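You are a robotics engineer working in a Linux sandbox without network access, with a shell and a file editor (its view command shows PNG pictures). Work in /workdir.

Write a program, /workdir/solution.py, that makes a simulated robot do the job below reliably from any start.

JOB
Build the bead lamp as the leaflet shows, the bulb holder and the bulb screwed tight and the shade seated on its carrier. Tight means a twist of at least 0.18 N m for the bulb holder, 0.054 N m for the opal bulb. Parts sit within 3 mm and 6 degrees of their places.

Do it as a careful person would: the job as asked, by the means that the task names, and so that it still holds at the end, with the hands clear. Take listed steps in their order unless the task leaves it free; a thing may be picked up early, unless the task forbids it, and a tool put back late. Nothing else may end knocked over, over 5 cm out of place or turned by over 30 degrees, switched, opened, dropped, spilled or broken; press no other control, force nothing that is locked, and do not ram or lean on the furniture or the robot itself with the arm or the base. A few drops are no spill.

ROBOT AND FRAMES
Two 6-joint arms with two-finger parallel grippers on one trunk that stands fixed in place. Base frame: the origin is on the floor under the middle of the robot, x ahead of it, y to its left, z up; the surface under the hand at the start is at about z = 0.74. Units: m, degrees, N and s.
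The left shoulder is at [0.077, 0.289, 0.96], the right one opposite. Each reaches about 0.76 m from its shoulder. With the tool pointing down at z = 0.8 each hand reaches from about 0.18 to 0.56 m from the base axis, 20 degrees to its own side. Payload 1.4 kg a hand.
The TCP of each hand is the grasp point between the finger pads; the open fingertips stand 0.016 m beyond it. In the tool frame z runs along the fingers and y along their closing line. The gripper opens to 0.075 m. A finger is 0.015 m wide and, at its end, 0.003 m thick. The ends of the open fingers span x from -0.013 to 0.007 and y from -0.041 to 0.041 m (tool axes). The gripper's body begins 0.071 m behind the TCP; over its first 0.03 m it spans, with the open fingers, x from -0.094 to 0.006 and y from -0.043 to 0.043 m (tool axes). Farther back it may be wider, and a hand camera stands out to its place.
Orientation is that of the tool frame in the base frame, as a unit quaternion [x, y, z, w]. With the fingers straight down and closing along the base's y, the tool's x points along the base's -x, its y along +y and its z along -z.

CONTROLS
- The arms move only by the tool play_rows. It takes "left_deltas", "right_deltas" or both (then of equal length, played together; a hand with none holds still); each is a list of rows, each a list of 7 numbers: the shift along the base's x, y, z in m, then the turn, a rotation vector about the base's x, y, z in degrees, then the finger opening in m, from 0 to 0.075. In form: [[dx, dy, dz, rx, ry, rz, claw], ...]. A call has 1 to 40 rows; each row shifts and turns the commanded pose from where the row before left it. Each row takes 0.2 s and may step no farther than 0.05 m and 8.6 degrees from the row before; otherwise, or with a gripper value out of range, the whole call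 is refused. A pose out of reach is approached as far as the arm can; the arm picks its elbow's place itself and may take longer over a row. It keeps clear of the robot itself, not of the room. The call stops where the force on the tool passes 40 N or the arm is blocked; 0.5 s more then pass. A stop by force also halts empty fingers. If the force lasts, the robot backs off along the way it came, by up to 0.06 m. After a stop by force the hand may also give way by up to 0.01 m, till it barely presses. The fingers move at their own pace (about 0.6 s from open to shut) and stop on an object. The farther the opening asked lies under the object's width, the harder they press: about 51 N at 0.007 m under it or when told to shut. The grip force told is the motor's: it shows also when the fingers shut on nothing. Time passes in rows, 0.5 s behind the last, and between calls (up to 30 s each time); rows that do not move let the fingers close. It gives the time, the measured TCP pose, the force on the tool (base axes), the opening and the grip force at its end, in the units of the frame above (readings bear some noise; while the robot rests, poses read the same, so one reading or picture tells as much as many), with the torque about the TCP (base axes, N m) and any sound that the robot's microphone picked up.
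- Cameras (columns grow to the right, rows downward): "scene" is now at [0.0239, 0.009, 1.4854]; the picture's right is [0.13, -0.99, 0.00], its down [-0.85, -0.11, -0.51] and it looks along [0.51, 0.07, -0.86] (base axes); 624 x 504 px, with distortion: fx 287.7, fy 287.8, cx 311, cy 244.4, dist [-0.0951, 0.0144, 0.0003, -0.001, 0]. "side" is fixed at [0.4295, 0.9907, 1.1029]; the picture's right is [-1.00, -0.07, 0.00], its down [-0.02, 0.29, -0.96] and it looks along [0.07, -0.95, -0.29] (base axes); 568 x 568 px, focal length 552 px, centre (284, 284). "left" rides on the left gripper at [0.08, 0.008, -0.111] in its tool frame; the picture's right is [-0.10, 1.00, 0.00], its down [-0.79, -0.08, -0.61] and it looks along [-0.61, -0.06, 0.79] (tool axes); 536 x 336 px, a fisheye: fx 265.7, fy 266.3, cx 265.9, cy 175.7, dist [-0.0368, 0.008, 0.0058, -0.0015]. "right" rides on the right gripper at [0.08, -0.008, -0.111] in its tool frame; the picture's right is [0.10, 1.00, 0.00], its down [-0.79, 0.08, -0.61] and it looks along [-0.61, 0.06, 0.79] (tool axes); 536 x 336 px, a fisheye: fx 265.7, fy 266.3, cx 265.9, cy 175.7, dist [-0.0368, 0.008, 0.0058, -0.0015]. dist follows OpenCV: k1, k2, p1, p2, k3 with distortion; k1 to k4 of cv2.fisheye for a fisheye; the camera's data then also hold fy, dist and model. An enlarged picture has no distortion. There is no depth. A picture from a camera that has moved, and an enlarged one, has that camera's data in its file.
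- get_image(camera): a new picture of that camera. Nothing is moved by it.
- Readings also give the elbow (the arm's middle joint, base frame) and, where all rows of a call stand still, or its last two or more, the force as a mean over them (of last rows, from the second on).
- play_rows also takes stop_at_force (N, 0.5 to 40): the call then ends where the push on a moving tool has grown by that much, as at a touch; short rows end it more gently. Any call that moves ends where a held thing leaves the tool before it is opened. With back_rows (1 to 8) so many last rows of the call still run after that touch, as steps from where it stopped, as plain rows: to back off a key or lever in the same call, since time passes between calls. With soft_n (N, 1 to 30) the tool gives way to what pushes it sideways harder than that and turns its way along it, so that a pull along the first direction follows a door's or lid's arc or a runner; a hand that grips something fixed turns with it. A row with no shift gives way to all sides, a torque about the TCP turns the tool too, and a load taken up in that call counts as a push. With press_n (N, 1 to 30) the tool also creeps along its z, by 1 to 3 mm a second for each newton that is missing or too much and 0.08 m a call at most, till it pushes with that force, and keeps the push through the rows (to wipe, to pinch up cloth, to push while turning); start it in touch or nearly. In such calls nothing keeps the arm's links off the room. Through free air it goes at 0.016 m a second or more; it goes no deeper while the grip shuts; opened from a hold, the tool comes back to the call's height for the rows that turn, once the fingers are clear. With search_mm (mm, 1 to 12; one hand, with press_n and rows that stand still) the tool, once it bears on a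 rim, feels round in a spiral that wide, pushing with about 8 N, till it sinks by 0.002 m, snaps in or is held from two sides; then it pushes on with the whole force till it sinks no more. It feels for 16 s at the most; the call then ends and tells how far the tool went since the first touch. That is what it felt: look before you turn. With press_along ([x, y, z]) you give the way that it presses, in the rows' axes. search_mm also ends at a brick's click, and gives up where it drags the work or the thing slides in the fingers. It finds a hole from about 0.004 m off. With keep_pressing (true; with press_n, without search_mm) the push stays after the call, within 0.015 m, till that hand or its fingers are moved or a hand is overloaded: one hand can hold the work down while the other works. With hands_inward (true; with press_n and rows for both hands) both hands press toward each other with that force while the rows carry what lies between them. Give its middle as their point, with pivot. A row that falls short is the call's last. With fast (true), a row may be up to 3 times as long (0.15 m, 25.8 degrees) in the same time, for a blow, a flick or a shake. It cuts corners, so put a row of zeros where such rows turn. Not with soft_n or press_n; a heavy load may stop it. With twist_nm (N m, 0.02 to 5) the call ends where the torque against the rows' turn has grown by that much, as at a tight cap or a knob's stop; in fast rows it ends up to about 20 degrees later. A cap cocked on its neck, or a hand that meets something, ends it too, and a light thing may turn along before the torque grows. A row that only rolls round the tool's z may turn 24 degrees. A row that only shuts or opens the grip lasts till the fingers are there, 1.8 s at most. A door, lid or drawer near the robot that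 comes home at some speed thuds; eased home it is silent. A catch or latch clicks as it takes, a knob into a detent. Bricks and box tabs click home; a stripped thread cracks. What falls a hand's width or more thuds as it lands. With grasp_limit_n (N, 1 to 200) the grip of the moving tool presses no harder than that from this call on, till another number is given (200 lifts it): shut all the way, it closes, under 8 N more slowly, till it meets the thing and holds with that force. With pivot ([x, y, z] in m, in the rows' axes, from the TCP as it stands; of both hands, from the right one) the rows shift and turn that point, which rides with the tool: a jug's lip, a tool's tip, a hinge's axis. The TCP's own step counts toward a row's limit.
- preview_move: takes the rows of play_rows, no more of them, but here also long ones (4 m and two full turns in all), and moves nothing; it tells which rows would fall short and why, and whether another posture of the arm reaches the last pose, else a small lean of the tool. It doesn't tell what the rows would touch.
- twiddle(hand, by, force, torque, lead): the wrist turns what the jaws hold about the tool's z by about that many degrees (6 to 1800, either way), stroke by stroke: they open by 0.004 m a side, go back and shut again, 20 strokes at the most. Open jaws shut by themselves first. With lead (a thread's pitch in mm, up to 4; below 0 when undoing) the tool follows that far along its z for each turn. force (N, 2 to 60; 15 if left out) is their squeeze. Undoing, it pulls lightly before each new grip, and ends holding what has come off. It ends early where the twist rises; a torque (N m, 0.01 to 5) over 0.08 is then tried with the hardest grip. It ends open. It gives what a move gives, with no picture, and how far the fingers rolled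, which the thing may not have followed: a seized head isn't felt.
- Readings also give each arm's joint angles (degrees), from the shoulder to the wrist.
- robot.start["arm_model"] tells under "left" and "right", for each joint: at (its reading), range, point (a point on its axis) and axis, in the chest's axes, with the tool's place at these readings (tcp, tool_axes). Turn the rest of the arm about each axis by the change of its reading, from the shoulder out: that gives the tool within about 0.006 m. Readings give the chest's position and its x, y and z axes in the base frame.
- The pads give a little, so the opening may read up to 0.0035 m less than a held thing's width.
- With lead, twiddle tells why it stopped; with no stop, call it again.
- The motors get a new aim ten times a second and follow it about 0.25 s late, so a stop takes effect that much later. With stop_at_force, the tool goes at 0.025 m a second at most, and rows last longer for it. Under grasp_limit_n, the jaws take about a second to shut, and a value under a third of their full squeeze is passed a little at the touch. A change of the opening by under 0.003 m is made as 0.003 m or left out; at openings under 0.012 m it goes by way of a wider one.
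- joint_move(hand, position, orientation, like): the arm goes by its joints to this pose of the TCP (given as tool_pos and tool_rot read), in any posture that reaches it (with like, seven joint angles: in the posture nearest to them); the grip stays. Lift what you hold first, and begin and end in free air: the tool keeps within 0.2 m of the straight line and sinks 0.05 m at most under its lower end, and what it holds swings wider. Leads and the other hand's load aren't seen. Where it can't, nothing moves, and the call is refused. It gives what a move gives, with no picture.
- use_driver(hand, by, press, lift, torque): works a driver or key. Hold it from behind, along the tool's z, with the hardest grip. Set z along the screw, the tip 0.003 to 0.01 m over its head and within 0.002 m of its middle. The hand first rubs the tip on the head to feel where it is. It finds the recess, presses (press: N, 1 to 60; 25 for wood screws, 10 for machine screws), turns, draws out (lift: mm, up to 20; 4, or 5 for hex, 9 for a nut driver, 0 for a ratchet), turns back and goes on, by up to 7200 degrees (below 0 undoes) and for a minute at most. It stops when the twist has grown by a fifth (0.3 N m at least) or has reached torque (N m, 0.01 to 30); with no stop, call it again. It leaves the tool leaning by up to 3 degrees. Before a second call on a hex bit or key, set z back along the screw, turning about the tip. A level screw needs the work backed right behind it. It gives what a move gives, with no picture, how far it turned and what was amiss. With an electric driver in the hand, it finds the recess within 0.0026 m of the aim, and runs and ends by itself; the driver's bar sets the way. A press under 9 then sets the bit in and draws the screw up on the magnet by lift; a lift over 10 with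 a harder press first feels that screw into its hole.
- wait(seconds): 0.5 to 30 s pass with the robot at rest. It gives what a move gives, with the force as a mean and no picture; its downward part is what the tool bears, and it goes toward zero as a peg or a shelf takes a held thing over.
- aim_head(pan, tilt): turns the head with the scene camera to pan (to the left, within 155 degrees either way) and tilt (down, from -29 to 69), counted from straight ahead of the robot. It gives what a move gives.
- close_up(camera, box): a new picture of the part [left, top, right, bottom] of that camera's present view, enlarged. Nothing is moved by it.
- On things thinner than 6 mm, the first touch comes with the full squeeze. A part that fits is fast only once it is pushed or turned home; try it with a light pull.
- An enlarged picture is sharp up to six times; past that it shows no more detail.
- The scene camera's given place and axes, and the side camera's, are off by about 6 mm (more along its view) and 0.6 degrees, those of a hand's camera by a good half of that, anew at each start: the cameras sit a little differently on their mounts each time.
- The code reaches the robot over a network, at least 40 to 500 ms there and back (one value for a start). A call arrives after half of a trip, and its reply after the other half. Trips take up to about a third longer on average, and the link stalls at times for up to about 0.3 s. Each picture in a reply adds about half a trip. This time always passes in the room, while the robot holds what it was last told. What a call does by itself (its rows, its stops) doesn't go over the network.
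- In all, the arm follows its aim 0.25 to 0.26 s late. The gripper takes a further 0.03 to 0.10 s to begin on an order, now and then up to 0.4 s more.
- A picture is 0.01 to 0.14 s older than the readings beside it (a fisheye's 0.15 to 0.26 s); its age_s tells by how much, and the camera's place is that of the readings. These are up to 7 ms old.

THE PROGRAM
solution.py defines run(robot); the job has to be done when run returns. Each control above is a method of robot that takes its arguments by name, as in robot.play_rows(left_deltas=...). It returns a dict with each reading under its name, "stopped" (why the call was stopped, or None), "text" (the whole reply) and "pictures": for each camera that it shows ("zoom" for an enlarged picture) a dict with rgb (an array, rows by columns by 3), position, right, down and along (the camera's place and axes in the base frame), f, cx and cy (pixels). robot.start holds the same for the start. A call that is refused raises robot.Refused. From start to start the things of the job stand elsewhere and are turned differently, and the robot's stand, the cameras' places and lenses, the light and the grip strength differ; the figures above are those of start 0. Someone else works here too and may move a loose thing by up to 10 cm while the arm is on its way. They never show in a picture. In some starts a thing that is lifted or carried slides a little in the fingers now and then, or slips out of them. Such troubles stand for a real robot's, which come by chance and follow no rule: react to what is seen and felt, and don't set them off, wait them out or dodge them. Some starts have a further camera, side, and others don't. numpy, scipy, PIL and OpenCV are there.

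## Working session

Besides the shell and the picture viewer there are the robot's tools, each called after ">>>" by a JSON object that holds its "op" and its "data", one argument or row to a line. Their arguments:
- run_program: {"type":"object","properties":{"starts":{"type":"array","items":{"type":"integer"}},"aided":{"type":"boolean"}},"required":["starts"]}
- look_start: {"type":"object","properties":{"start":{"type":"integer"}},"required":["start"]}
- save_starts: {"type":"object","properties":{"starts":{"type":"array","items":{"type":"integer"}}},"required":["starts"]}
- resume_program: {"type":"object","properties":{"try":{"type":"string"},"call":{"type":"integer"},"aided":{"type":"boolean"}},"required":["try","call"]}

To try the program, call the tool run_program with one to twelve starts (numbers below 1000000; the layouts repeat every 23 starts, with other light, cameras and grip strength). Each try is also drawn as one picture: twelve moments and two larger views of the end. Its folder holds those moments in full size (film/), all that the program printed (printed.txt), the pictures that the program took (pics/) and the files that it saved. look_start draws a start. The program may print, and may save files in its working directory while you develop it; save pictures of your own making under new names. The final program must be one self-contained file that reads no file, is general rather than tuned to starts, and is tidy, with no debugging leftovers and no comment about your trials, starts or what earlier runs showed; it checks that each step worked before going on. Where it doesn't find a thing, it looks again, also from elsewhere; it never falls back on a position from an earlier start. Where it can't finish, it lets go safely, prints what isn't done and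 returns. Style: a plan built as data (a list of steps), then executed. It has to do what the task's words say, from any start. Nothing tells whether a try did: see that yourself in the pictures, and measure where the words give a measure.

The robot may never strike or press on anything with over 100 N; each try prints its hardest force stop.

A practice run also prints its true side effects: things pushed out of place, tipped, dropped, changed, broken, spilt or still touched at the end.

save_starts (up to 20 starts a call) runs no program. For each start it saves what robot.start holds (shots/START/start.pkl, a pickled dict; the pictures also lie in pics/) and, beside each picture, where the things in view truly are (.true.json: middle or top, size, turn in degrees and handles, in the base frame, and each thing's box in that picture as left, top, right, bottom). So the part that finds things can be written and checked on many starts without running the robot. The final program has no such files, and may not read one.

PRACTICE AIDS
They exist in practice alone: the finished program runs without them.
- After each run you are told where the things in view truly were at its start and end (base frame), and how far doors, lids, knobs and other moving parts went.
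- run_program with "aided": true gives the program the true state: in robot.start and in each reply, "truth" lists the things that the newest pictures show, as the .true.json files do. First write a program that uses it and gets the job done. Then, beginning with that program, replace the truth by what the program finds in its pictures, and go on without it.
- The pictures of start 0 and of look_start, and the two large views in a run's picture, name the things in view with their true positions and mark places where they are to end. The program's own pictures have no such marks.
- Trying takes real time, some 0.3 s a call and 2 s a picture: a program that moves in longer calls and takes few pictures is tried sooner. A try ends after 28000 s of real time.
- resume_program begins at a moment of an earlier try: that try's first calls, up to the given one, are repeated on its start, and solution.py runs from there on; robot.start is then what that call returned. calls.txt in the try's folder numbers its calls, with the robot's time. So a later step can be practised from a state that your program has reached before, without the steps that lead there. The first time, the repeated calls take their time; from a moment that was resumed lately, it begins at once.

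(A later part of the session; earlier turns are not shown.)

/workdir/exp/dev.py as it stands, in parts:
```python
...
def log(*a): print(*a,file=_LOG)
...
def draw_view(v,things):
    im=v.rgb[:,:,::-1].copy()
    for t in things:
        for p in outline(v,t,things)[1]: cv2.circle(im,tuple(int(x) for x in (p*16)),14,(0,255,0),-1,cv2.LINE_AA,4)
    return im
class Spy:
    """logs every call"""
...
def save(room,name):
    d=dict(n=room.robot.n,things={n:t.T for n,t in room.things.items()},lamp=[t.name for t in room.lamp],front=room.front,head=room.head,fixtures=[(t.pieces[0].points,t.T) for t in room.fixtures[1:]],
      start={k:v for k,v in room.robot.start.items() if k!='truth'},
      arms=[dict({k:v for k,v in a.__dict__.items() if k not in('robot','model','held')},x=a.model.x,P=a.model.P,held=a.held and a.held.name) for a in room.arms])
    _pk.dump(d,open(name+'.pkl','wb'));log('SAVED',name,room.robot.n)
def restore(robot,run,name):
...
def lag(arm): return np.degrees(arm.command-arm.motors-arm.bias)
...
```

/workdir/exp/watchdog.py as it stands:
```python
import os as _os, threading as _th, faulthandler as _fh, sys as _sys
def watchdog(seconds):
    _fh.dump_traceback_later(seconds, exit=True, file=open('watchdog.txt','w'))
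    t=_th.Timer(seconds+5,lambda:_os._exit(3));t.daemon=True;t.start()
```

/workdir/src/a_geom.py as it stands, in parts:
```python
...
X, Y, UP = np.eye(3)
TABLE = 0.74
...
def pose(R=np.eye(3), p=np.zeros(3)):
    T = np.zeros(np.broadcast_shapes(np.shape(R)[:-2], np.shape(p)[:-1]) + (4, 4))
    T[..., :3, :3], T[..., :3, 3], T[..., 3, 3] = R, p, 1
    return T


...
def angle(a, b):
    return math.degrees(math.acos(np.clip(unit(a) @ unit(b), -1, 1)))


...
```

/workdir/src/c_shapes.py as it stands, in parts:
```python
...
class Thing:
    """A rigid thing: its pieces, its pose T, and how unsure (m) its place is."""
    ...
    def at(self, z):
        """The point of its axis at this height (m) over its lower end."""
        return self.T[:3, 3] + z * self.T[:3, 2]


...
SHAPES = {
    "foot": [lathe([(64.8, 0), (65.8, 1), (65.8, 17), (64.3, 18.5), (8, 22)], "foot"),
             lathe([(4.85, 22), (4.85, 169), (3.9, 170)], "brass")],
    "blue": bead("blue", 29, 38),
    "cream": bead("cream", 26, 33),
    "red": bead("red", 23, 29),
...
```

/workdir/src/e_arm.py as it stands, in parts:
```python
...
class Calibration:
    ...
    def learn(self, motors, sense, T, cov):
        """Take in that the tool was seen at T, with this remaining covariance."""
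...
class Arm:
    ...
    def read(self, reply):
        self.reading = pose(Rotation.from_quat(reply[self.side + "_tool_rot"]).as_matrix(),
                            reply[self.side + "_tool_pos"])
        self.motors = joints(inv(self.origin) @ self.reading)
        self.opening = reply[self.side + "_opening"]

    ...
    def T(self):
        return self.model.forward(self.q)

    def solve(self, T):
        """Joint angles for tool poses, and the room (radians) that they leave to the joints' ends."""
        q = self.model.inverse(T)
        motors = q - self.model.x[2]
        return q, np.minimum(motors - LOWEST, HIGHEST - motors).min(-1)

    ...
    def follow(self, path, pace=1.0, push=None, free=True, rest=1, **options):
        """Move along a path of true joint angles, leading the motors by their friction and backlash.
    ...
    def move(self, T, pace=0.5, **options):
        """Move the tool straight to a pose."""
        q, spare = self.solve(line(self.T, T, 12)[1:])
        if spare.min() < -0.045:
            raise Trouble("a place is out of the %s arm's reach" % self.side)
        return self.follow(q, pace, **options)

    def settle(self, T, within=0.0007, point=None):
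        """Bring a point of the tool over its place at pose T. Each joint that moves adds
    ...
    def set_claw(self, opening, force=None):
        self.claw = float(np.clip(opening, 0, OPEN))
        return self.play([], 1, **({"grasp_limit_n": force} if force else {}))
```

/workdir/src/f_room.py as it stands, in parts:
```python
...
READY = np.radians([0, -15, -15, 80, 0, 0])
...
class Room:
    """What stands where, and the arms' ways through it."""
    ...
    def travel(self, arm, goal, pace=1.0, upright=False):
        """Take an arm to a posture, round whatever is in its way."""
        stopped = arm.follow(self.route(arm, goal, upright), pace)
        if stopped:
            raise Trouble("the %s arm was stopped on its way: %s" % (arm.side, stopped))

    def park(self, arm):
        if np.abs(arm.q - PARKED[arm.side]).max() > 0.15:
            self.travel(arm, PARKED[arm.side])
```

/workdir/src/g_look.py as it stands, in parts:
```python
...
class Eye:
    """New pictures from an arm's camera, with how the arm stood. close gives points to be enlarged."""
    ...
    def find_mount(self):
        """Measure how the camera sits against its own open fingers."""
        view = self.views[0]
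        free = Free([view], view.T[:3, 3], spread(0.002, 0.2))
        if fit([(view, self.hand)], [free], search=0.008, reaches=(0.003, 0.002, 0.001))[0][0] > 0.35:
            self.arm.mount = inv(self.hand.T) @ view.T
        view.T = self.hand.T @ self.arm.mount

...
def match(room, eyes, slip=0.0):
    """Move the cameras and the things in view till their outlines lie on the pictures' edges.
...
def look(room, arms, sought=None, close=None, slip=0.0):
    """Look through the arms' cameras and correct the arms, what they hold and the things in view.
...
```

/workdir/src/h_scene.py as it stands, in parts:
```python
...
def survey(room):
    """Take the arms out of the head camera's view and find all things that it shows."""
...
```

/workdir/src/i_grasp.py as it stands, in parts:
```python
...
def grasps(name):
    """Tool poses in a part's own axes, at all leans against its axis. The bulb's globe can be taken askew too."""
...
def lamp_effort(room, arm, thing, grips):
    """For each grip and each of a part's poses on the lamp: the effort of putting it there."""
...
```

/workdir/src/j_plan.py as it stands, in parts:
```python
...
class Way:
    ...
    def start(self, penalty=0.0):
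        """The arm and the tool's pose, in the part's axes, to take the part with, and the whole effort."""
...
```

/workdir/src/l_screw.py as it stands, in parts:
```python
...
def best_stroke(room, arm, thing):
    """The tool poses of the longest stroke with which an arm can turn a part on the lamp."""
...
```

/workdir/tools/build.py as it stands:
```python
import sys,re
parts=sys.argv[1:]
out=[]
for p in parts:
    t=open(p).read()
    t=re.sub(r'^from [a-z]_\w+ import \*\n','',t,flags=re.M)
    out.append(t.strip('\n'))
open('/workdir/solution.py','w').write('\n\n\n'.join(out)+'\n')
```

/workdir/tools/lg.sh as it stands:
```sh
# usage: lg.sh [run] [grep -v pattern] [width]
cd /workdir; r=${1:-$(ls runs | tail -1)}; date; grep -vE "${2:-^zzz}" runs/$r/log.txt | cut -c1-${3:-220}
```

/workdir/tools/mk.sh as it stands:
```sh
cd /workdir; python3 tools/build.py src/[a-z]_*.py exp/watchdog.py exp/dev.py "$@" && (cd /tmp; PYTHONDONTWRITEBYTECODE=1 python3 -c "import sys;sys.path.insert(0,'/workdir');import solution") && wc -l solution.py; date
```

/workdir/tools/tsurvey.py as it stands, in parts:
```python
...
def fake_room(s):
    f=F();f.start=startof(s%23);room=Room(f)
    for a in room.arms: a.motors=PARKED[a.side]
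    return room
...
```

```bash
cd /workdir; cat > exp/e9.py <<'E'
def tr(room):
    t=room.robot.truth;return [(t[n]['centre'][2],t[n]['yaw']) for n in('foot','holder','bulb')]
def run(robot):
    watchdog(900)
    room=restore(robot,'021_start6','tight');R,L=room.arms;robot=room.robot;arm=R
    t=room.things['bulb'];foot=room.things['foot'];h=room.things['holder']
    t.T=pose(p=foot.at(0.187));h.T=pose(p=foot.at(0.162))
    def see():
        t.doubt=0.002;foot.doubt=0.002
        look(room,[R,L],None,np.array([foot.at(z)+[x,y,0] for z in(0.17,0.26) for x in(-.02,.02) for y in(-.02,.02)]))
        log('HEIGHT',(t.at(0)-foot.at(0))*1e3,round(angle(t.axis,UP),1),'tool',(R.T[:3,3]-foot.at(0))*1e3,round(angle(R.T[:3,2],-UP),1),tr(room))
    try:
        for k in range(1):
            poses=best_stroke(room,arm,t);log('SWEEP',len(poses),angle(poses[0][:3,2],-UP))
            q=arm.solve(poses)[0];i=np.argmin(np.abs(q[:,5]-arm.q[5]))
            arm.follow(q[:i+1][::-1],2.0,rest=2);see();poses=best_stroke(room,arm,t);arm.settle(poses[0],0.001)
            arm.set_claw(0,25);save(room,'stroke%d'%k);q=arm.solve(poses)[0];i=1
            for _ in range(40):
                n=1
                s=arm.follow(q[i:i+n],1.0,push=[0,0,-2],free=False,rest=3);i+=n
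                m=robot.last['right_moment']
                robot.get_image(camera='left');log('TRUTH',i,tr(room),m,robot.last['right_opening'],np.degrees(arm.command-arm.motors)[5].round(2))
                if s or m[2]>0.55 or i>=len(q): break
            arm.set_claw(0.07);arm.move(arm.T,push=[0,0,0],rest=2)
            see()
        save(room,'tight')
    except Trouble as e: print('Trouble',e);log('TROUBLE',e)
    room.robot.get_image(camera='scene')
E
sh tools/mk.sh exp/e9.py
```

```text
1862 solution.py
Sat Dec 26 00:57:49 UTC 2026
```

>>> {"op": "resume_program", "data": {
  "try": "021_start6",
  "call": 649,
  "aided": true
}}

```text
start 6: the program ran to its end; ended at 1100 s after 33 calls; force stops 0; side effects: none; picture: runs/022_start6/film.png
truly, at the start (base frame, m): weighted lamp foot middle [0.45, 0.12, 0.825], turned -90.0 degrees; blue lamp bead middle [0.288, 0.27, 0.759], turned 71.0 degrees; cream lamp bead middle [0.404, 0.233, 0.756], turned -7.0 degrees; red lamp bead middle [0.564, 0.26, 0.754], turned -97.0 degrees; green lamp bead middle [0.327, 0.068, 0.752], turned -104.0 degrees; brass shade carrier middle [0.4, 0.512, 0.748], turned -142.0 degrees; coiled rope shade middle [0.562, -0.247, 0.806], turned 131.0 degrees; bulb holder middle [0.582, 0.069, 0.753], turned -178.0 degrees; opal bulb middle [0.556, -0.062, 0.757], turned 22.0 degrees; drilled bulb block middle [0.47, -0.03, 0.751], turned -90.0 degrees
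truly, at the end (base frame, m): weighted lamp foot middle [0.335, -0.109, 0.825], turned -152.0 degrees; blue lamp bead middle [0.335, -0.109, 0.781], turned 27.0 degrees; cream lamp bead middle [0.335, -0.109, 0.816], turned -103.0 degrees; red lamp bead middle [0.335, -0.109, 0.847], turned 165.0 degrees; green lamp bead middle [0.335, -0.109, 0.874], turned -165.0 degrees; brass shade carrier middle [0.335, -0.109, 0.894], turned 116.0 degrees; coiled rope shade middle [0.562, -0.247, 0.806], turned 131.0 degrees; bulb holder middle [0.335, -0.109, 0.923], turned 29.0 degrees; opal bulb middle [0.335, -0.109, 0.962], turned 115.0 degrees; drilled bulb block middle [0.47, -0.03, 0.751], turned -90.0 degrees
```

```bash
cd /workdir; sh tools/lg.sh 022_start6 'zzz' 200 | grep -E "TRUTH|HEIGHT|SAVED"; grep "^  #" runs/022_start6/log.txt | cut -c95-300 | sort | uniq -c | sort -rn | head -20 | grep -i -E "[a-z]{4}"
```

```text
HEIGHT [ -0.84   0.07 188.58] 1.3 tool [ -0.58  -0.42 235.59] 4.0 [(0.825, -133.0), (0.923, 50.0), (0.962, 154.0)]
SAVED stroke0 657
TRUTH 2 [(0.825, -133.0), (0.923, 50.0), (0.962, 149.0)] [-0.05, 0.17, 0.12] 0.0435 2.21
TRUTH 3 [(0.825, -133.0), (0.923, 50.0), (0.962, 143.0)] [-0.09, 0.08, 0.16] 0.0435 2.39
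TRUTH 4 [(0.825, -133.0), (0.923, 50.0), (0.962, 137.0)] [-0.14, 0.05, 0.18] 0.0435 2.62
TRUTH 5 [(0.825, -133.0), (0.923, 49.0), (0.962, 136.0)] [0.03, 0.01, 0.48] 0.0433 4.22
TRUTH 6 [(0.825, -133.0), (0.923, 49.0), (0.962, 135.0)] [-0.07, 0.06, 0.53] 0.0435 4.75
TRUTH 7 [(0.825, -138.0), (0.923, 43.0), (0.962, 130.0)] [-0.03, 0.01, 0.52] 0.0435 4.67
TRUTH 8 [(0.825, -143.0), (0.923, 38.0), (0.962, 125.0)] [-0.05, 0.08, 0.49] 0.0435 4.9
TRUTH 9 [(0.825, -148.0), (0.923, 32.0), (0.962, 119.0)] [-0.06, 0.14, 0.52] 0.0435 4.67
TRUTH 10 [(0.825, -151.0), (0.923, 29.0), (0.962, 115.0)] [0.01, 0.11, 0.6] 0.0435 5.21
HEIGHT [ -0.79   0.08 187.92] 1.7 tool [  0.12  -2.22 239.14] 3.8 [(0.825, -152.0), (0.923, 29.0), (0.962, 115.0)]
SAVED tight 681
      2 0.0695 0.0  stops so far: 1, the hardest at 40 N
      1 435 22.6  stops so far: 1, the hardest at 40 N
      1 0701 0.0  stops so far: 1, the hardest at 40 N
      1 0435 22.3  stops so far: 1, the hardest at 40 N
      1 0435 21.9  stops so far: 1, the hardest at 40 N
      1 0435 21.7  stops so far: 1, the hardest at 40 N
      1 0433 21.6  stops so far: 1, the hardest at 40 N
      1 01 0.0  stops so far: 1, the hardest at 40 N
      1 0.0435 22.1  stops so far: 1, the hardest at 40 N
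      1 0.0435 21.4  stops so far: 1, the hardest at 40 N
      1 0.0435 21.3  stops so far: 1, the hardest at 40 N
      1 .0701 0.0  stops so far: 1, the hardest at 40 N
      1 .0435 21.7  stops so far: 1, the hardest at 40 N
      1 .03, -0.06, 0.0] 0.0435 22.7  stops so far: 1, the hardest at 40 N
```

```bash
cd /workdir
cat exp/prims.py | cut -c1-220; cat exp/e1.py | cut -c1-220
```

```text
def pick(room,arm,thing,leans):
    G=grasps(thing.name);P=alike(thing.name,thing.T)
    c=table_effort(room,arm,thing,P,G)+leans[:,None]
    i,j=np.unravel_index(c.argmin(),c.shape);log('pick',thing.name,arm.side,'lean',np.degrees(LEANS[i]),'cost',c[i,j])
    if not np.isfinite(c[i,j]): raise Trouble('no grasp')
    rel=inv(thing.T)@P[j]@G[i]
    arm.claw=OPEN
    room.travel(arm,arm.solve(backed(thing.T@rel,BACK))[0])
    look(room,arm,{thing.name:0.004})
    arm.claw=gape(thing.name);arm.move(backed(thing.T@rel,0.03),rest=2)
    look(room,arm,{thing.name:0.002})
    T=thing.T@rel
    arm.move(T,0.3,free=False);log('miss',gap(arm.T,T)*MM);arm.settle(T,0.0012);log('miss',gap(arm.T,T)*MM)
    arm.set_claw(0,GRIPS[thing.name][3]);
    arm.held=thing;arm.grip=inv(arm.T)@thing.T
    T=arm.T
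    if thing.name=='foot': arm.move(T,push=9*UP,free=False);log('loaded',gap(T,arm.T)*MM)
    arm.move(shifted(T,0.04*UP),0.4,rest=2);log('lifted',gap(T,arm.T)*MM)
    look(room,arm,slip=0.004,close=apply(thing.T,thing.dots)*2-thing.centre if thing.name!='foot' else None)
def rod_effort(room,arm,thing,grips,spins=SPINS):
    dep=dict(carrier=0.022,holder=0.009).get(thing.name,0.03)
    foot=room.things['foot'];top=pose(p=foot.at(0.17))
    T=(top@spins)[None]@grips[:,None]
    st=np.array([shifted(T,0.012*UP),shifted(T,-dep*UP),backed(shifted(T,-dep*UP),0.04),shifted(T,0.03*UP)])
    return effort(room,arm,st,gape(thing.name),[t for t in room.standing() if t is not thing],3)+0.6*(1+T[...,2,2]),T
def aligned(thing,point):
    return pose(turn_onto(thing.axis,UP)@thing.T[:3,:3],point)
def hover(room,arm,height=0.174):
    thing=arm.held;foot=room.things['foot']
    c,T=rod_effort(room,arm,thing,inv(arm.grip)[None]);j=c[0].argmin();log('place cost',c[0,j])
    room.travel(arm,arm.solve(shifted(T[0,j],0.03*UP))[0]);arm.play([],1)
    close=lambda:np.vstack([apply(thing.T,thing.dots),foot.at(0.08)])
    sh=look(room,arm,{'foot':0.006},slip=0.003,close=close())
    if sh.get('foot',0)<0.5: raise Trouble('no foot')
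    arm.move(aligned(thing,foot.at(height+0.006))@inv(arm.grip),0.3,rest=2)
    look(room,arm,{'foot':0.001},slip=0.001,close=close())
    goal=aligned(thing,foot.at(height));log('align',gap(thing.T,goal)*MM)
    arm.move(goal@inv(arm.grip),0.15,rest=2);log('align',gap(thing.T,goal)*MM)
    arm.settle(goal@inv(arm.grip),0.0006,thing.at(0));log('align',gap(thing.T,goal)*MM)
def thread(room,arm,seat):
    thing=arm.held;foot=room.things['foot']
    close=lambda:np.vstack([apply(thing.T,thing.dots),foot.at(0.08)])
    hover(room,arm)
    for k in range(5):
        goal=aligned(thing,foot.at(0.158))
        arm.move(goal@inv(arm.grip),0.08,free=False,rest=2);g=gap(thing.T,goal);log('entered',g*MM)
        look(room,arm,{'foot':0.001},slip=0.002,close=close());g=gap(thing.T,goal);log('entered',g*MM)
        if g[2]>-0.007: break
        goal=aligned(thing,foot.at(0.174));arm.move(goal@inv(arm.grip),0.3);arm.settle(goal@inv(arm.grip),0.0006,thing.at(0));log('align',gap(thing.T,goal)*MM)
    else: raise Trouble('not in')
    hs=np.arange(0.16,seat,-0.002);Ts=np.array([aligned(thing,foot.at(h))@inv(arm.grip) for h in hs])
    q,spare=arm.solve(Ts);free=room.clearance(arm,q,gape(thing.name),things=[foot]);ok=np.cumprod((free>0)&(spare>0)).sum()
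    h=hs[max(ok-1,0)];log('down to',h,'seat',seat)
    goal=aligned(thing,foot.at(h));arm.move(goal@inv(arm.grip),0.25,free=False);log('down',gap(thing.T,goal)*MM)
    arm.held=None;arm.set_claw(gape(thing.name));thing.T=aligned(thing,foot.at(seat));room.lamp.append(thing)
    arm.move(backed(arm.T,0.04),rest=2)
    look(room,arm,{'foot':0.002})
def begin(robot):
    robot=Spy(robot);room=Room(robot)
    for a in room.arms: log('mount',find_mount(room,a))
    for a in room.arms: a.follow(np.linspace(a.q,np.r_[a.q[0],READY[1:]],8)[1:]);room.park(a)
    robot.aim_head(pan=5,tilt=60);robot.get_image(camera='scene')
    truth_things(room,robot);room.lamp=[room.things['foot']]
    return room
def move_foot(room,R,site):
    foot=room.things['foot'];site=np.array(site+[TABLE]);G=grasps('foot')
    pick(room,R,foot,table_effort(room,R,foot,alike('foot',pose(p=site)),G).min(1))
    P=alike('foot',pose(p=site));c=table_effort(room,R,foot,P,inv(R.grip)[None])[0];goal=P[c.argmin()]
    room.travel(R,R.solve(shifted(goal@inv(R.grip),0.03*UP))[0],0.5,True);R.play([],1)
    look(room,R,slip=0.003)
    T=aligned(foot,site)@inv(R.grip)
    R.move(shifted(T,0.004*UP),0.2);log('over',gap(T,R.T)*MM)
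    R.bias*=0;R.move(T,0.2,push=[0,0,0],free=False);log('down',gap(T,R.T)*MM)
    R.held=None;R.set_claw(0.04);log('open',gap(T,R.T)*MM);foot.T=aligned(foot,foot.T[:3,3]*[1,1,0]+TABLE*UP)
    R.move(backed(R.T,0.03),rest=2);look(room,R,{'foot':0.006});room.park(R);save(room,'foot')

def restore(robot,run,name,start):
    now=robot.start;robot=Spy(robot);robot.start=_pk.load(open('/workdir/shots/%d/start.pkl'%start,'rb'));room=Room(robot)
    d=_pk.load(open('/workdir/runs/%s/%s.pkl'%(run,name),'rb'));robot.n=d['n']
    room.things={n:Thing(n,SHAPES[n],T) for n,T in d['things'].items()};room.lamp=[room.things[n] for n in d['lamp']];room.front=d['front']
    for a,s in zip(room.arms,d['arms']):
        a.model.x,a.model.P=s.pop('x'),s.pop('P');h=s.pop('held');a.__dict__.update(s);a.held=room.things[h] if h else None
    return room
def run(robot):
    watchdog(600)
    room=begin(robot);R,L=room.arms
    try:
        move_foot(room,R,[0.335,-0.11])
        seat=0.022
        for n,H in(('blue',.038),('cream',.033),('red',.029),('green',.024),('carrier',.015)):
            t=room.things[n]
            pick(room,L,t,rod_effort(room,L,t,grasps(n))[0].min(1));thread(room,L,seat);seat+=H;save(room,n)
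        room.park(L);save(room,'stack')
    except Trouble as e: print('Trouble',e)
    room.robot.get_image(camera='scene')
```

```bash
cd /workdir; python3 - <<'E'
s=open('src/h_scene.py').read()
s+='''

def begin(room):
    """Find all things, and measure by them how the arms truly stood at the start."""
    eyes = [Eye(room, arm) for arm in room.arms]
    for eye in eyes:
        eye.find_mount()
        eye.arm.follow(np.linspace(eye.arm.q, np.r_[eye.arm.q[0], READY[1:]], 8)[1:])
    survey(room)
    match(room, eyes)
    for eye in eyes:
        eye.learn()
'''
open('src/h_scene.py','w').write(s)
E
cat > exp/e10.py <<'E'
def run(robot):
    watchdog(400)
    room=Room(Spy(robot));begin(room)
    eyes,ev=_last[0];cv2.imwrite('begin.jpg',np.hstack([draw_view(e.views[0],ev) for e in eyes]))
    for a in room.arms:
        room.travel(a,np.radians([-25 if a.side=='left' else 25,5,5,70,0,0]));look(room,[a]);room.park(a)
E
sh tools/mk.sh exp/e10.py
cat > /tmp/g.py <<'E'
import sys;sys.path.insert(0,'/workdir/tools')
from tsurvey import *
from l_screw import *
room=fake_room(6);R,L=room.arms
for r in np.arange(0.2,0.52,0.03):
    foot=Thing('foot',SHAPES['foot'],pose(p=[0.06+r*0.9,-0.3+r*0.436,TABLE]));room.things={'foot':foot};room.lamp=[foot];out=[]
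    for n,h in(('holder',.164),('bulb',.19)):
        t=Thing(n,SHAPES[n],pose(p=foot.at(h)));p=best_stroke(room,R,t);out.append((len(p)*6,round(angle(p[0][:3,2],-UP))) if p is not None else None)
    for n in('blue','carrier','holder','bulb','shade'):
        t=Thing(n,SHAPES[n]);G=grasps(n);c=lamp_effort(room,R,t,G).min(1);ok=np.isfinite(c);l=np.degrees(np.arctan2(-G[:,0,2]-G[:,1,2]*(n=='carrier'),-G[:,2,2]))
        out.append('%s %.1f[%s]'%(n,c.min(),'%d..%d'%(np.abs(l[ok]).min(),np.abs(l[ok]).max()) if ok.any() else ''))
    print('%.2f'%r,*out)
E
python3 /tmp/g.py
```

```text
1852 solution.py
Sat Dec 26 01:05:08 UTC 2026
0.20 (252, 3) (252, 3) blue 0.1[0..84] carrier 0.2[0..60] holder 0.2[0..9] bulb 0.7[3..33] shade 0.4[36..66]
0.23 (246, 3) (246, 3) blue 0.1[0..84] carrier 0.2[0..72] holder 0.2[0..9] bulb 0.6[3..33] shade 0.3[33..75]
0.26 (246, 3) (240, 0) blue 0.1[0..84] carrier 0.2[0..77] holder 0.2[0..9] bulb 0.6[3..33] shade 0.3[29..84]
0.29 (240, 0) (240, 0) blue 0.1[0..78] carrier 0.2[0..79] holder 0.3[0..9] bulb 0.7[3..33] shade 0.3[29..87]
0.32 (240, 0) (240, 0) blue 0.1[0..78] carrier 0.2[0..81] holder 0.3[0..9] bulb 0.7[3..33] shade 0.3[29..89]
0.35 (240, 3) (234, 3) blue 0.1[0..87] carrier 0.2[0..81] holder 0.4[0..9] bulb 0.8[6..33] shade 0.3[29..92]
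0.38 (240, 3) (204, 6) blue 0.1[0..87] carrier 0.2[0..81] holder 0.6[0..9] bulb 0.9[9..33] shade 0.3[33..92]
0.41 (228, 3) (150, 12) blue 0.1[0..87] carrier 0.2[0..81] holder 0.7[0..9] bulb 1.0[12..33] shade 0.3[36..92]
0.44 (228, 6) (144, 21) blue 0.1[0..87] carrier 0.2[0..81] holder 1.0[3..9] bulb 1.1[15..33] shade 0.3[36..92]
0.47 (150, 18) (126, 24) blue 0.1[3..89] carrier 0.2[4..81] holder inf[] bulb 1.3[16..33] shade 0.3[42..92]
0.50 (132, 24) (96, 24) blue 0.1[12..89] carrier 0.2[16..81] holder inf[] bulb 1.5[16..33] shade 0.3[48..92]
```

>>> {"op": "run_program", "data": {
  "starts": [35,36,37,38,39,40,41,42,43,44,45],
  "aided": true
}}

```text
start 35: the program ran to its end; ended at 51 s after 20 calls; force stops 0; side effects: none; picture: runs/023_start35/film.png
truly, at the start (base frame, m): weighted lamp foot middle [0.446, 0.134, 0.825], turned -90.0 degrees; blue lamp bead middle [0.466, 0.277, 0.759], turned 60.0 degrees; cream lamp bead middle [0.46, 0.375, 0.756], turned 54.0 degrees; red lamp bead middle [0.643, 0.214, 0.754], turned -174.0 degrees; green lamp bead middle [0.316, 0.163, 0.752], turned -145.0 degrees; brass shade carrier middle [0.539, 0.569, 0.748], turned -58.0 degrees; coiled rope shade middle [0.499, -0.184, 0.806], turned -85.0 degrees; bulb holder middle [0.559, 0.216, 0.753], turned -37.0 degrees; opal bulb middle [0.67, 0.081, 0.757], turned 72.0 degrees; drilled bulb block middle [0.52, 0.02, 0.751], turned -90.0 degrees
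truly, at the end (base frame, m): weighted lamp foot middle [0.446, 0.134, 0.825], turned -90.0 degrees; blue lamp bead middle [0.466, 0.277, 0.759], turned 60.0 degrees; cream lamp bead middle [0.46, 0.375, 0.756], turned 54.0 degrees; red lamp bead middle [0.643, 0.214, 0.754], turned -174.0 degrees; green lamp bead middle [0.316, 0.163, 0.752], turned -145.0 degrees; brass shade carrier middle [0.539, 0.569, 0.748], turned -58.0 degrees; coiled rope shade middle [0.499, -0.184, 0.806], turned -85.0 degrees; bulb holder middle [0.559, 0.216, 0.753], turned -37.0 degrees; opal bulb middle [0.67, 0.081, 0.757], turned 72.0 degrees

start 36: the program ran to its end; ended at 43 s after 20 calls; force stops 0; side effects: none; picture: runs/023_start36/film.png
truly, at the start (base frame, m): weighted lamp foot middle [0.518, 0.062, 0.825], turned -5.0 degrees; blue lamp bead middle [0.642, 0.109, 0.759], turned 100.0 degrees; cream lamp bead middle [0.389, 0.167, 0.756], turned 113.0 degrees; red lamp bead middle [0.418, 0.26, 0.754], turned 13.0 degrees; green lamp bead middle [0.715, 0.001, 0.752], turned 125.0 degrees; brass shade carrier middle [0.503, 0.472, 0.748], turned 62.0 degrees; coiled rope shade middle [0.567, -0.372, 0.806], turned -42.0 degrees; bulb holder middle [0.374, 0.059, 0.753], turned 155.0 degrees; opal bulb middle [0.383, -0.093, 0.757], turned 119.0 degrees; drilled bulb block middle [0.57, -0.18, 0.751], turned -90.0 degrees
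truly, at the end (base frame, m): weighted lamp foot middle [0.518, 0.062, 0.825], turned -5.0 degrees; blue lamp bead middle [0.642, 0.109, 0.759], turned 100.0 degrees; cream lamp bead middle [0.389, 0.167, 0.756], turned 113.0 degrees; red lamp bead middle [0.418, 0.26, 0.754], turned 13.0 degrees; green lamp bead middle [0.715, 0.001, 0.752], turned 125.0 degrees; brass shade carrier middle [0.503, 0.472, 0.748], turned 62.0 degrees; coiled rope shade middle [0.567, -0.372, 0.806], turned -42.0 degrees; bulb holder middle [0.374, 0.059, 0.753], turned 155.0 degrees; opal bulb middle [0.383, -0.093, 0.757], turned 119.0 degrees

start 37: the program ran to its end; ended at 51 s after 20 calls; force stops 0; side effects: none; picture: runs/023_start37/film.png
truly, at the start (base frame, m): weighted lamp foot middle [0.5, 0.12, 0.825], turned -90.0 degrees; blue lamp bead middle [0.331, 0.313, 0.759], turned -30.0 degrees; cream lamp bead middle [0.543, 0.309, 0.756], turned -61.0 degrees; red lamp bead middle [0.438, 0.229, 0.754], turned 82.0 degrees; green lamp bead middle [0.677, 0.235, 0.752], turned -174.0 degrees; brass shade carrier middle [0.461, 0.565, 0.748], turned -139.0 degrees; coiled rope shade middle [0.428, -0.191, 0.806], turned -176.0 degrees; bulb holder middle [0.41, -0.01, 0.753], turned 28.0 degrees; opal bulb middle [0.64, 0.03, 0.757], turned 49.0 degrees; drilled bulb block middle [0.52, -0.03, 0.751], turned -90.0 degrees
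truly, at the end (base frame, m): weighted lamp foot middle [0.5, 0.12, 0.825], turned -90.0 degrees; blue lamp bead middle [0.331, 0.313, 0.759], turned -30.0 degrees; cream lamp bead middle [0.543, 0.309, 0.756], turned -61.0 degrees; red lamp bead middle [0.438, 0.229, 0.754], turned 82.0 degrees; green lamp bead middle [0.677, 0.235, 0.752], turned -174.0 degrees; brass shade carrier middle [0.461, 0.565, 0.748], turned -139.0 degrees; coiled rope shade middle [0.428, -0.191, 0.806], turned -176.0 degrees; bulb holder middle [0.41, -0.01, 0.753], turned 28.0 degrees; opal bulb middle [0.64, 0.03, 0.757], turned 49.0 degrees

start 38: the program ran to its end; ended at 43 s after 20 calls; force stops 0; side effects: none; picture: runs/023_start38/film.png
truly, at the start (base frame, m): weighted lamp foot middle [0.305, -0.124, 0.825], turned 96.0 degrees; blue lamp bead middle [0.398, 0.149, 0.759], turned 19.0 degrees; cream lamp bead middle [0.425, 0.256, 0.756], turned 30.0 degrees; red lamp bead middle [0.538, 0.093, 0.754], turned -107.0 degrees; green lamp bead middle [0.275, 0.22, 0.752], turned 133.0 degrees; brass shade carrier middle [0.375, 0.438, 0.748], turned -108.0 degrees; coiled rope shade middle [0.493, -0.354, 0.806], turned 19.0 degrees; bulb holder middle [0.341, 0.012, 0.753], turned 70.0 degrees; opal bulb middle [0.507, -0.018, 0.757], turned 157.0 degrees; drilled bulb block middle [0.47, -0.13, 0.751], turned -90.0 degrees
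truly, at the end (base frame, m): weighted lamp foot middle [0.305, -0.124, 0.825], turned 96.0 degrees; blue lamp bead middle [0.398, 0.149, 0.759], turned 19.0 degrees; cream lamp bead middle [0.425, 0.256, 0.756], turned 30.0 degrees; red lamp bead middle [0.538, 0.093, 0.754], turned -107.0 degrees; green lamp bead middle [0.275, 0.22, 0.752], turned 133.0 degrees; brass shade carrier middle [0.375, 0.438, 0.748], turned -108.0 degrees; coiled rope shade middle [0.493, -0.354, 0.806], turned 19.0 degrees; bulb holder middle [0.341, 0.012, 0.753], turned 70.0 degrees; opal bulb middle [0.507, -0.018, 0.757], turned 157.0 degrees

start 39: the program ran to its end; ended at 45 s after 20 calls; force stops 0; side effects: none; picture: runs/023_start39/film.png
truly, at the start (base frame, m): weighted lamp foot middle [0.537, 0.055, 0.825], turned -123.0 degrees; blue lamp bead middle [0.362, 0.14, 0.759], turned -105.0 degrees; cream lamp bead middle [0.429, -0.205, 0.756], turned 61.0 degrees; red lamp bead middle [0.445, 0.213, 0.754], turned 84.0 degrees; green lamp bead middle [0.342, 0.056, 0.752], turned -24.0 degrees; brass shade carrier middle [0.503, 0.366, 0.748], turned -91.0 degrees; coiled rope shade middle [0.482, -0.377, 0.806], turned -144.0 degrees; bulb holder middle [0.317, -0.038, 0.753], turned -124.0 degrees; opal bulb middle [0.531, -0.112, 0.764], turned 141.0 degrees; drilled bulb block middle [0.561, -0.148, 0.751], turned -125.0 degrees
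truly, at the end (base frame, m): weighted lamp foot middle [0.537, 0.055, 0.825], turned -123.0 degrees; blue lamp bead middle [0.362, 0.14, 0.759], turned -105.0 degrees; cream lamp bead middle [0.429, -0.205, 0.756], turned 61.0 degrees; red lamp bead middle [0.445, 0.213, 0.754], turned 84.0 degrees; green lamp bead middle [0.342, 0.056, 0.752], turned -24.0 degrees; brass shade carrier middle [0.503, 0.366, 0.748], turned -91.0 degrees; coiled rope shade middle [0.482, -0.377, 0.806], turned -144.0 degrees; bulb holder middle [0.317, -0.038, 0.753], turned -124.0 degrees; opal bulb middle [0.531, -0.112, 0.764], turned 141.0 degrees

start 40: the program ran to its end; ended at 42 s after 20 calls; force stops 0; side effects: none; picture: runs/023_start40/film.png
truly, at the start (base frame, m): weighted lamp foot middle [0.291, -0.116, 0.825], turned 162.0 degrees; blue lamp bead middle [0.304, 0.03, 0.759], turned -4.0 degrees; cream lamp bead middle [0.394, 0.077, 0.756], turned -128.0 degrees; red lamp bead middle [0.222, 0.075, 0.754], turned 86.0 degrees; green lamp bead middle [0.478, -0.116, 0.752], turned 104.0 degrees; brass shade carrier middle [0.422, 0.316, 0.748], turned -161.0 degrees; coiled rope shade middle [0.424, -0.458, 0.806], turned 115.0 degrees; bulb holder middle [0.427, -0.014, 0.753], turned 178.0 degrees; opal bulb middle [0.58, -0.199, 0.757], turned -14.0 degrees; drilled bulb block middle [0.42, -0.28, 0.751], turned -90.0 degrees
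truly, at the end (base frame, m): weighted lamp foot middle [0.291, -0.116, 0.825], turned 162.0 degrees; blue lamp bead middle [0.304, 0.03, 0.759], turned -4.0 degrees; cream lamp bead middle [0.394, 0.077, 0.756], turned -128.0 degrees; red lamp bead middle [0.222, 0.075, 0.754], turned 86.0 degrees; green lamp bead middle [0.478, -0.116, 0.752], turned 104.0 degrees; brass shade carrier middle [0.422, 0.316, 0.748], turned -161.0 degrees; coiled rope shade middle [0.424, -0.458, 0.806], turned 115.0 degrees; bulb holder middle [0.427, -0.014, 0.753], turned 178.0 degrees; opal bulb middle [0.58, -0.199, 0.757], turned -14.0 degrees; drilled bulb block middle [0.42, -0.28, 0.751], turned -90.0 degrees

start 41: the program ran to its end; ended at 47 s after 20 calls; force stops 0; side effects: none; picture: runs/023_start41/film.png
truly, at the start (base frame, m): weighted lamp foot middle [0.467, 0.113, 0.825], turned -85.0 degrees; blue lamp bead middle [0.308, 0.101, 0.759], turned -130.0 degrees; cream lamp bead middle [0.584, 0.15, 0.756], turned -174.0 degrees; red lamp bead middle [0.349, 0.206, 0.754], turned 18.0 degrees; green lamp bead middle [0.431, -0.07, 0.752], turned 72.0 degrees; brass shade carrier middle [0.411, 0.467, 0.748], turned 32.0 degrees; coiled rope shade middle [0.555, -0.233, 0.806], turned 79.0 degrees; bulb holder middle [0.328, -0.08, 0.753], turned 67.0 degrees; opal bulb middle [0.626, -0.018, 0.757], turned 50.0 degrees; drilled bulb block middle [0.52, -0.08, 0.751], turned -90.0 degrees
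truly, at the end (base frame, m): weighted lamp foot middle [0.467, 0.113, 0.825], turned -85.0 degrees; blue lamp bead middle [0.308, 0.101, 0.759], turned -130.0 degrees; cream lamp bead middle [0.584, 0.15, 0.756], turned -174.0 degrees; red lamp bead middle [0.349, 0.206, 0.754], turned 18.0 degrees; green lamp bead middle [0.431, -0.07, 0.752], turned 72.0 degrees; brass shade carrier middle [0.411, 0.467, 0.748], turned 32.0 degrees; coiled rope shade middle [0.555, -0.233, 0.806], turned 79.0 degrees; bulb holder middle [0.328, -0.08, 0.753], turned 67.0 degrees; opal bulb middle [0.626, -0.018, 0.757], turned 50.0 degrees

start 42: the program ran to its end; ended at 43 s after 20 calls; force stops 0; side effects: none; picture: runs/023_start42/film.png
truly, at the start (base frame, m): weighted lamp foot middle [0.487, 0.048, 0.825], turned 28.0 degrees; blue lamp bead middle [0.269, 0.14, 0.759], turned 157.0 degrees; cream lamp bead middle [0.309, 0.317, 0.756], turned 81.0 degrees; red lamp bead middle [0.37, 0.181, 0.754], turned -72.0 degrees; green lamp bead middle [0.528, 0.198, 0.752], turned 53.0 degrees; brass shade carrier middle [0.376, 0.504, 0.748], turned 53.0 degrees; coiled rope shade middle [0.265, -0.199, 0.806], turned -6.0 degrees; bulb holder middle [0.308, -0.053, 0.753], turned 32.0 degrees; opal bulb middle [0.554, -0.14, 0.757], turned 152.0 degrees; drilled bulb block middle [0.47, -0.13, 0.751], turned -90.0 degrees; leaflet middle [0.707, 0.335, 0.873], turned -87.0 degrees
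truly, at the end (base frame, m): weighted lamp foot middle [0.487, 0.048, 0.825], turned 28.0 degrees; blue lamp bead middle [0.269, 0.14, 0.759], turned 157.0 degrees; cream lamp bead middle [0.309, 0.317, 0.756], turned 81.0 degrees; red lamp bead middle [0.37, 0.181, 0.754], turned -72.0 degrees; green lamp bead middle [0.528, 0.198, 0.752], turned 53.0 degrees; brass shade carrier middle [0.376, 0.504, 0.748], turned 53.0 degrees; coiled rope shade middle [0.265, -0.199, 0.806], turned -6.0 degrees; bulb holder middle [0.308, -0.053, 0.753], turned 32.0 degrees; opal bulb middle [0.554, -0.14, 0.757], turned 152.0 degrees

start 43: the program ran to its end; ended at 43 s after 20 calls; force stops 0; side effects: none; picture: runs/023_start43/film.png
truly, at the start (base frame, m): weighted lamp foot middle [0.424, 0.224, 0.825], turned 112.0 degrees; blue lamp bead middle [0.275, 0.094, 0.759], turned 114.0 degrees; cream lamp bead middle [0.524, 0.069, 0.756], turned -146.0 degrees; red lamp bead middle [0.576, 0.153, 0.754], turned -39.0 degrees; green lamp bead middle [0.581, 0.249, 0.752], turned -51.0 degrees; brass shade carrier middle [0.495, 0.59, 0.748], turned -46.0 degrees; coiled rope shade middle [0.44, -0.261, 0.806], turned -55.0 degrees; bulb holder middle [0.355, 0.039, 0.753], turned -52.0 degrees; opal bulb middle [0.386, -0.053, 0.757], turned 64.0 degrees; drilled bulb block middle [0.47, -0.03, 0.751], turned -90.0 degrees
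truly, at the end (base frame, m): weighted lamp foot middle [0.424, 0.224, 0.825], turned 112.0 degrees; blue lamp bead middle [0.275, 0.094, 0.759], turned 114.0 degrees; cream lamp bead middle [0.524, 0.069, 0.756], turned -146.0 degrees; red lamp bead middle [0.576, 0.153, 0.754], turned -39.0 degrees; green lamp bead middle [0.581, 0.249, 0.752], turned -51.0 degrees; brass shade carrier middle [0.495, 0.59, 0.748], turned -46.0 degrees; coiled rope shade middle [0.44, -0.261, 0.806], turned -55.0 degrees; bulb holder middle [0.355, 0.039, 0.753], turned -52.0 degrees; opal bulb middle [0.386, -0.053, 0.757], turned 64.0 degrees

start 44: the program ran to its end; ended at 43 s after 20 calls; force stops 0; side effects: none; picture: runs/023_start44/film.png
truly, at the start (base frame, m): weighted lamp foot middle [0.446, 0.108, 0.825], turned -90.0 degrees; blue lamp bead middle [0.322, 0.038, 0.759], turned -18.0 degrees; cream lamp bead middle [0.302, 0.28, 0.756], turned 178.0 degrees; red lamp bead middle [0.498, 0.294, 0.754], turned 103.0 degrees; green lamp bead middle [0.477, 0.223, 0.752], turned -93.0 degrees; brass shade carrier middle [0.373, 0.543, 0.748], turned 159.0 degrees; coiled rope shade middle [0.379, -0.259, 0.806], turned 115.0 degrees; bulb holder middle [0.6, 0.022, 0.753], turned -125.0 degrees; opal bulb middle [0.258, -0.105, 0.757], turned 133.0 degrees; drilled bulb block middle [0.47, -0.03, 0.751], turned -90.0 degrees
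truly, at the end (base frame, m): weighted lamp foot middle [0.446, 0.108, 0.825], turned -90.0 degrees; blue lamp bead middle [0.322, 0.038, 0.759], turned -18.0 degrees; cream lamp bead middle [0.302, 0.28, 0.756], turned 178.0 degrees; red lamp bead middle [0.498, 0.294, 0.754], turned 103.0 degrees; green lamp bead middle [0.477, 0.223, 0.752], turned -93.0 degrees; brass shade carrier middle [0.373, 0.543, 0.748], turned 159.0 degrees; coiled rope shade middle [0.379, -0.259, 0.806], turned 115.0 degrees; bulb holder middle [0.6, 0.022, 0.753], turned -125.0 degrees; opal bulb middle [0.258, -0.105, 0.757], turned 133.0 degrees

start 45: the program ran to its end; ended at 47 s after 20 calls; force stops 0; side effects: none; picture: runs/023_start45/film.png
truly, at the start (base frame, m): weighted lamp foot middle [0.465, 0.106, 0.825], turned 92.0 degrees; blue lamp bead middle [0.345, 0.25, 0.759], turned -114.0 degrees; cream lamp bead middle [0.645, 0.134, 0.756], turned 52.0 degrees; red lamp bead middle [0.309, 0.064, 0.754], turned 171.0 degrees; green lamp bead middle [0.308, -0.055, 0.752], turned 91.0 degrees; brass shade carrier middle [0.444, 0.47, 0.748], turned 23.0 degrees; coiled rope shade middle [0.654, -0.248, 0.806], turned 102.0 degrees; bulb holder middle [0.353, -0.174, 0.753], turned -176.0 degrees; opal bulb middle [0.622, 0.029, 0.757], turned 32.0 degrees; drilled bulb block middle [0.52, -0.08, 0.751], turned -90.0 degrees
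truly, at the end (base frame, m): weighted lamp foot middle [0.465, 0.106, 0.825], turned 92.0 degrees; blue lamp bead middle [0.345, 0.25, 0.759], turned -114.0 degrees; cream lamp bead middle [0.645, 0.134, 0.756], turned 52.0 degrees; red lamp bead middle [0.309, 0.064, 0.754], turned 171.0 degrees; green lamp bead middle [0.308, -0.055, 0.752], turned 91.0 degrees; brass shade carrier middle [0.444, 0.47, 0.748], turned 23.0 degrees; coiled rope shade middle [0.654, -0.248, 0.806], turned 102.0 degrees; bulb holder middle [0.353, -0.174, 0.753], turned -176.0 degrees; opal bulb middle [0.622, 0.029, 0.757], turned 32.0 degrees
```

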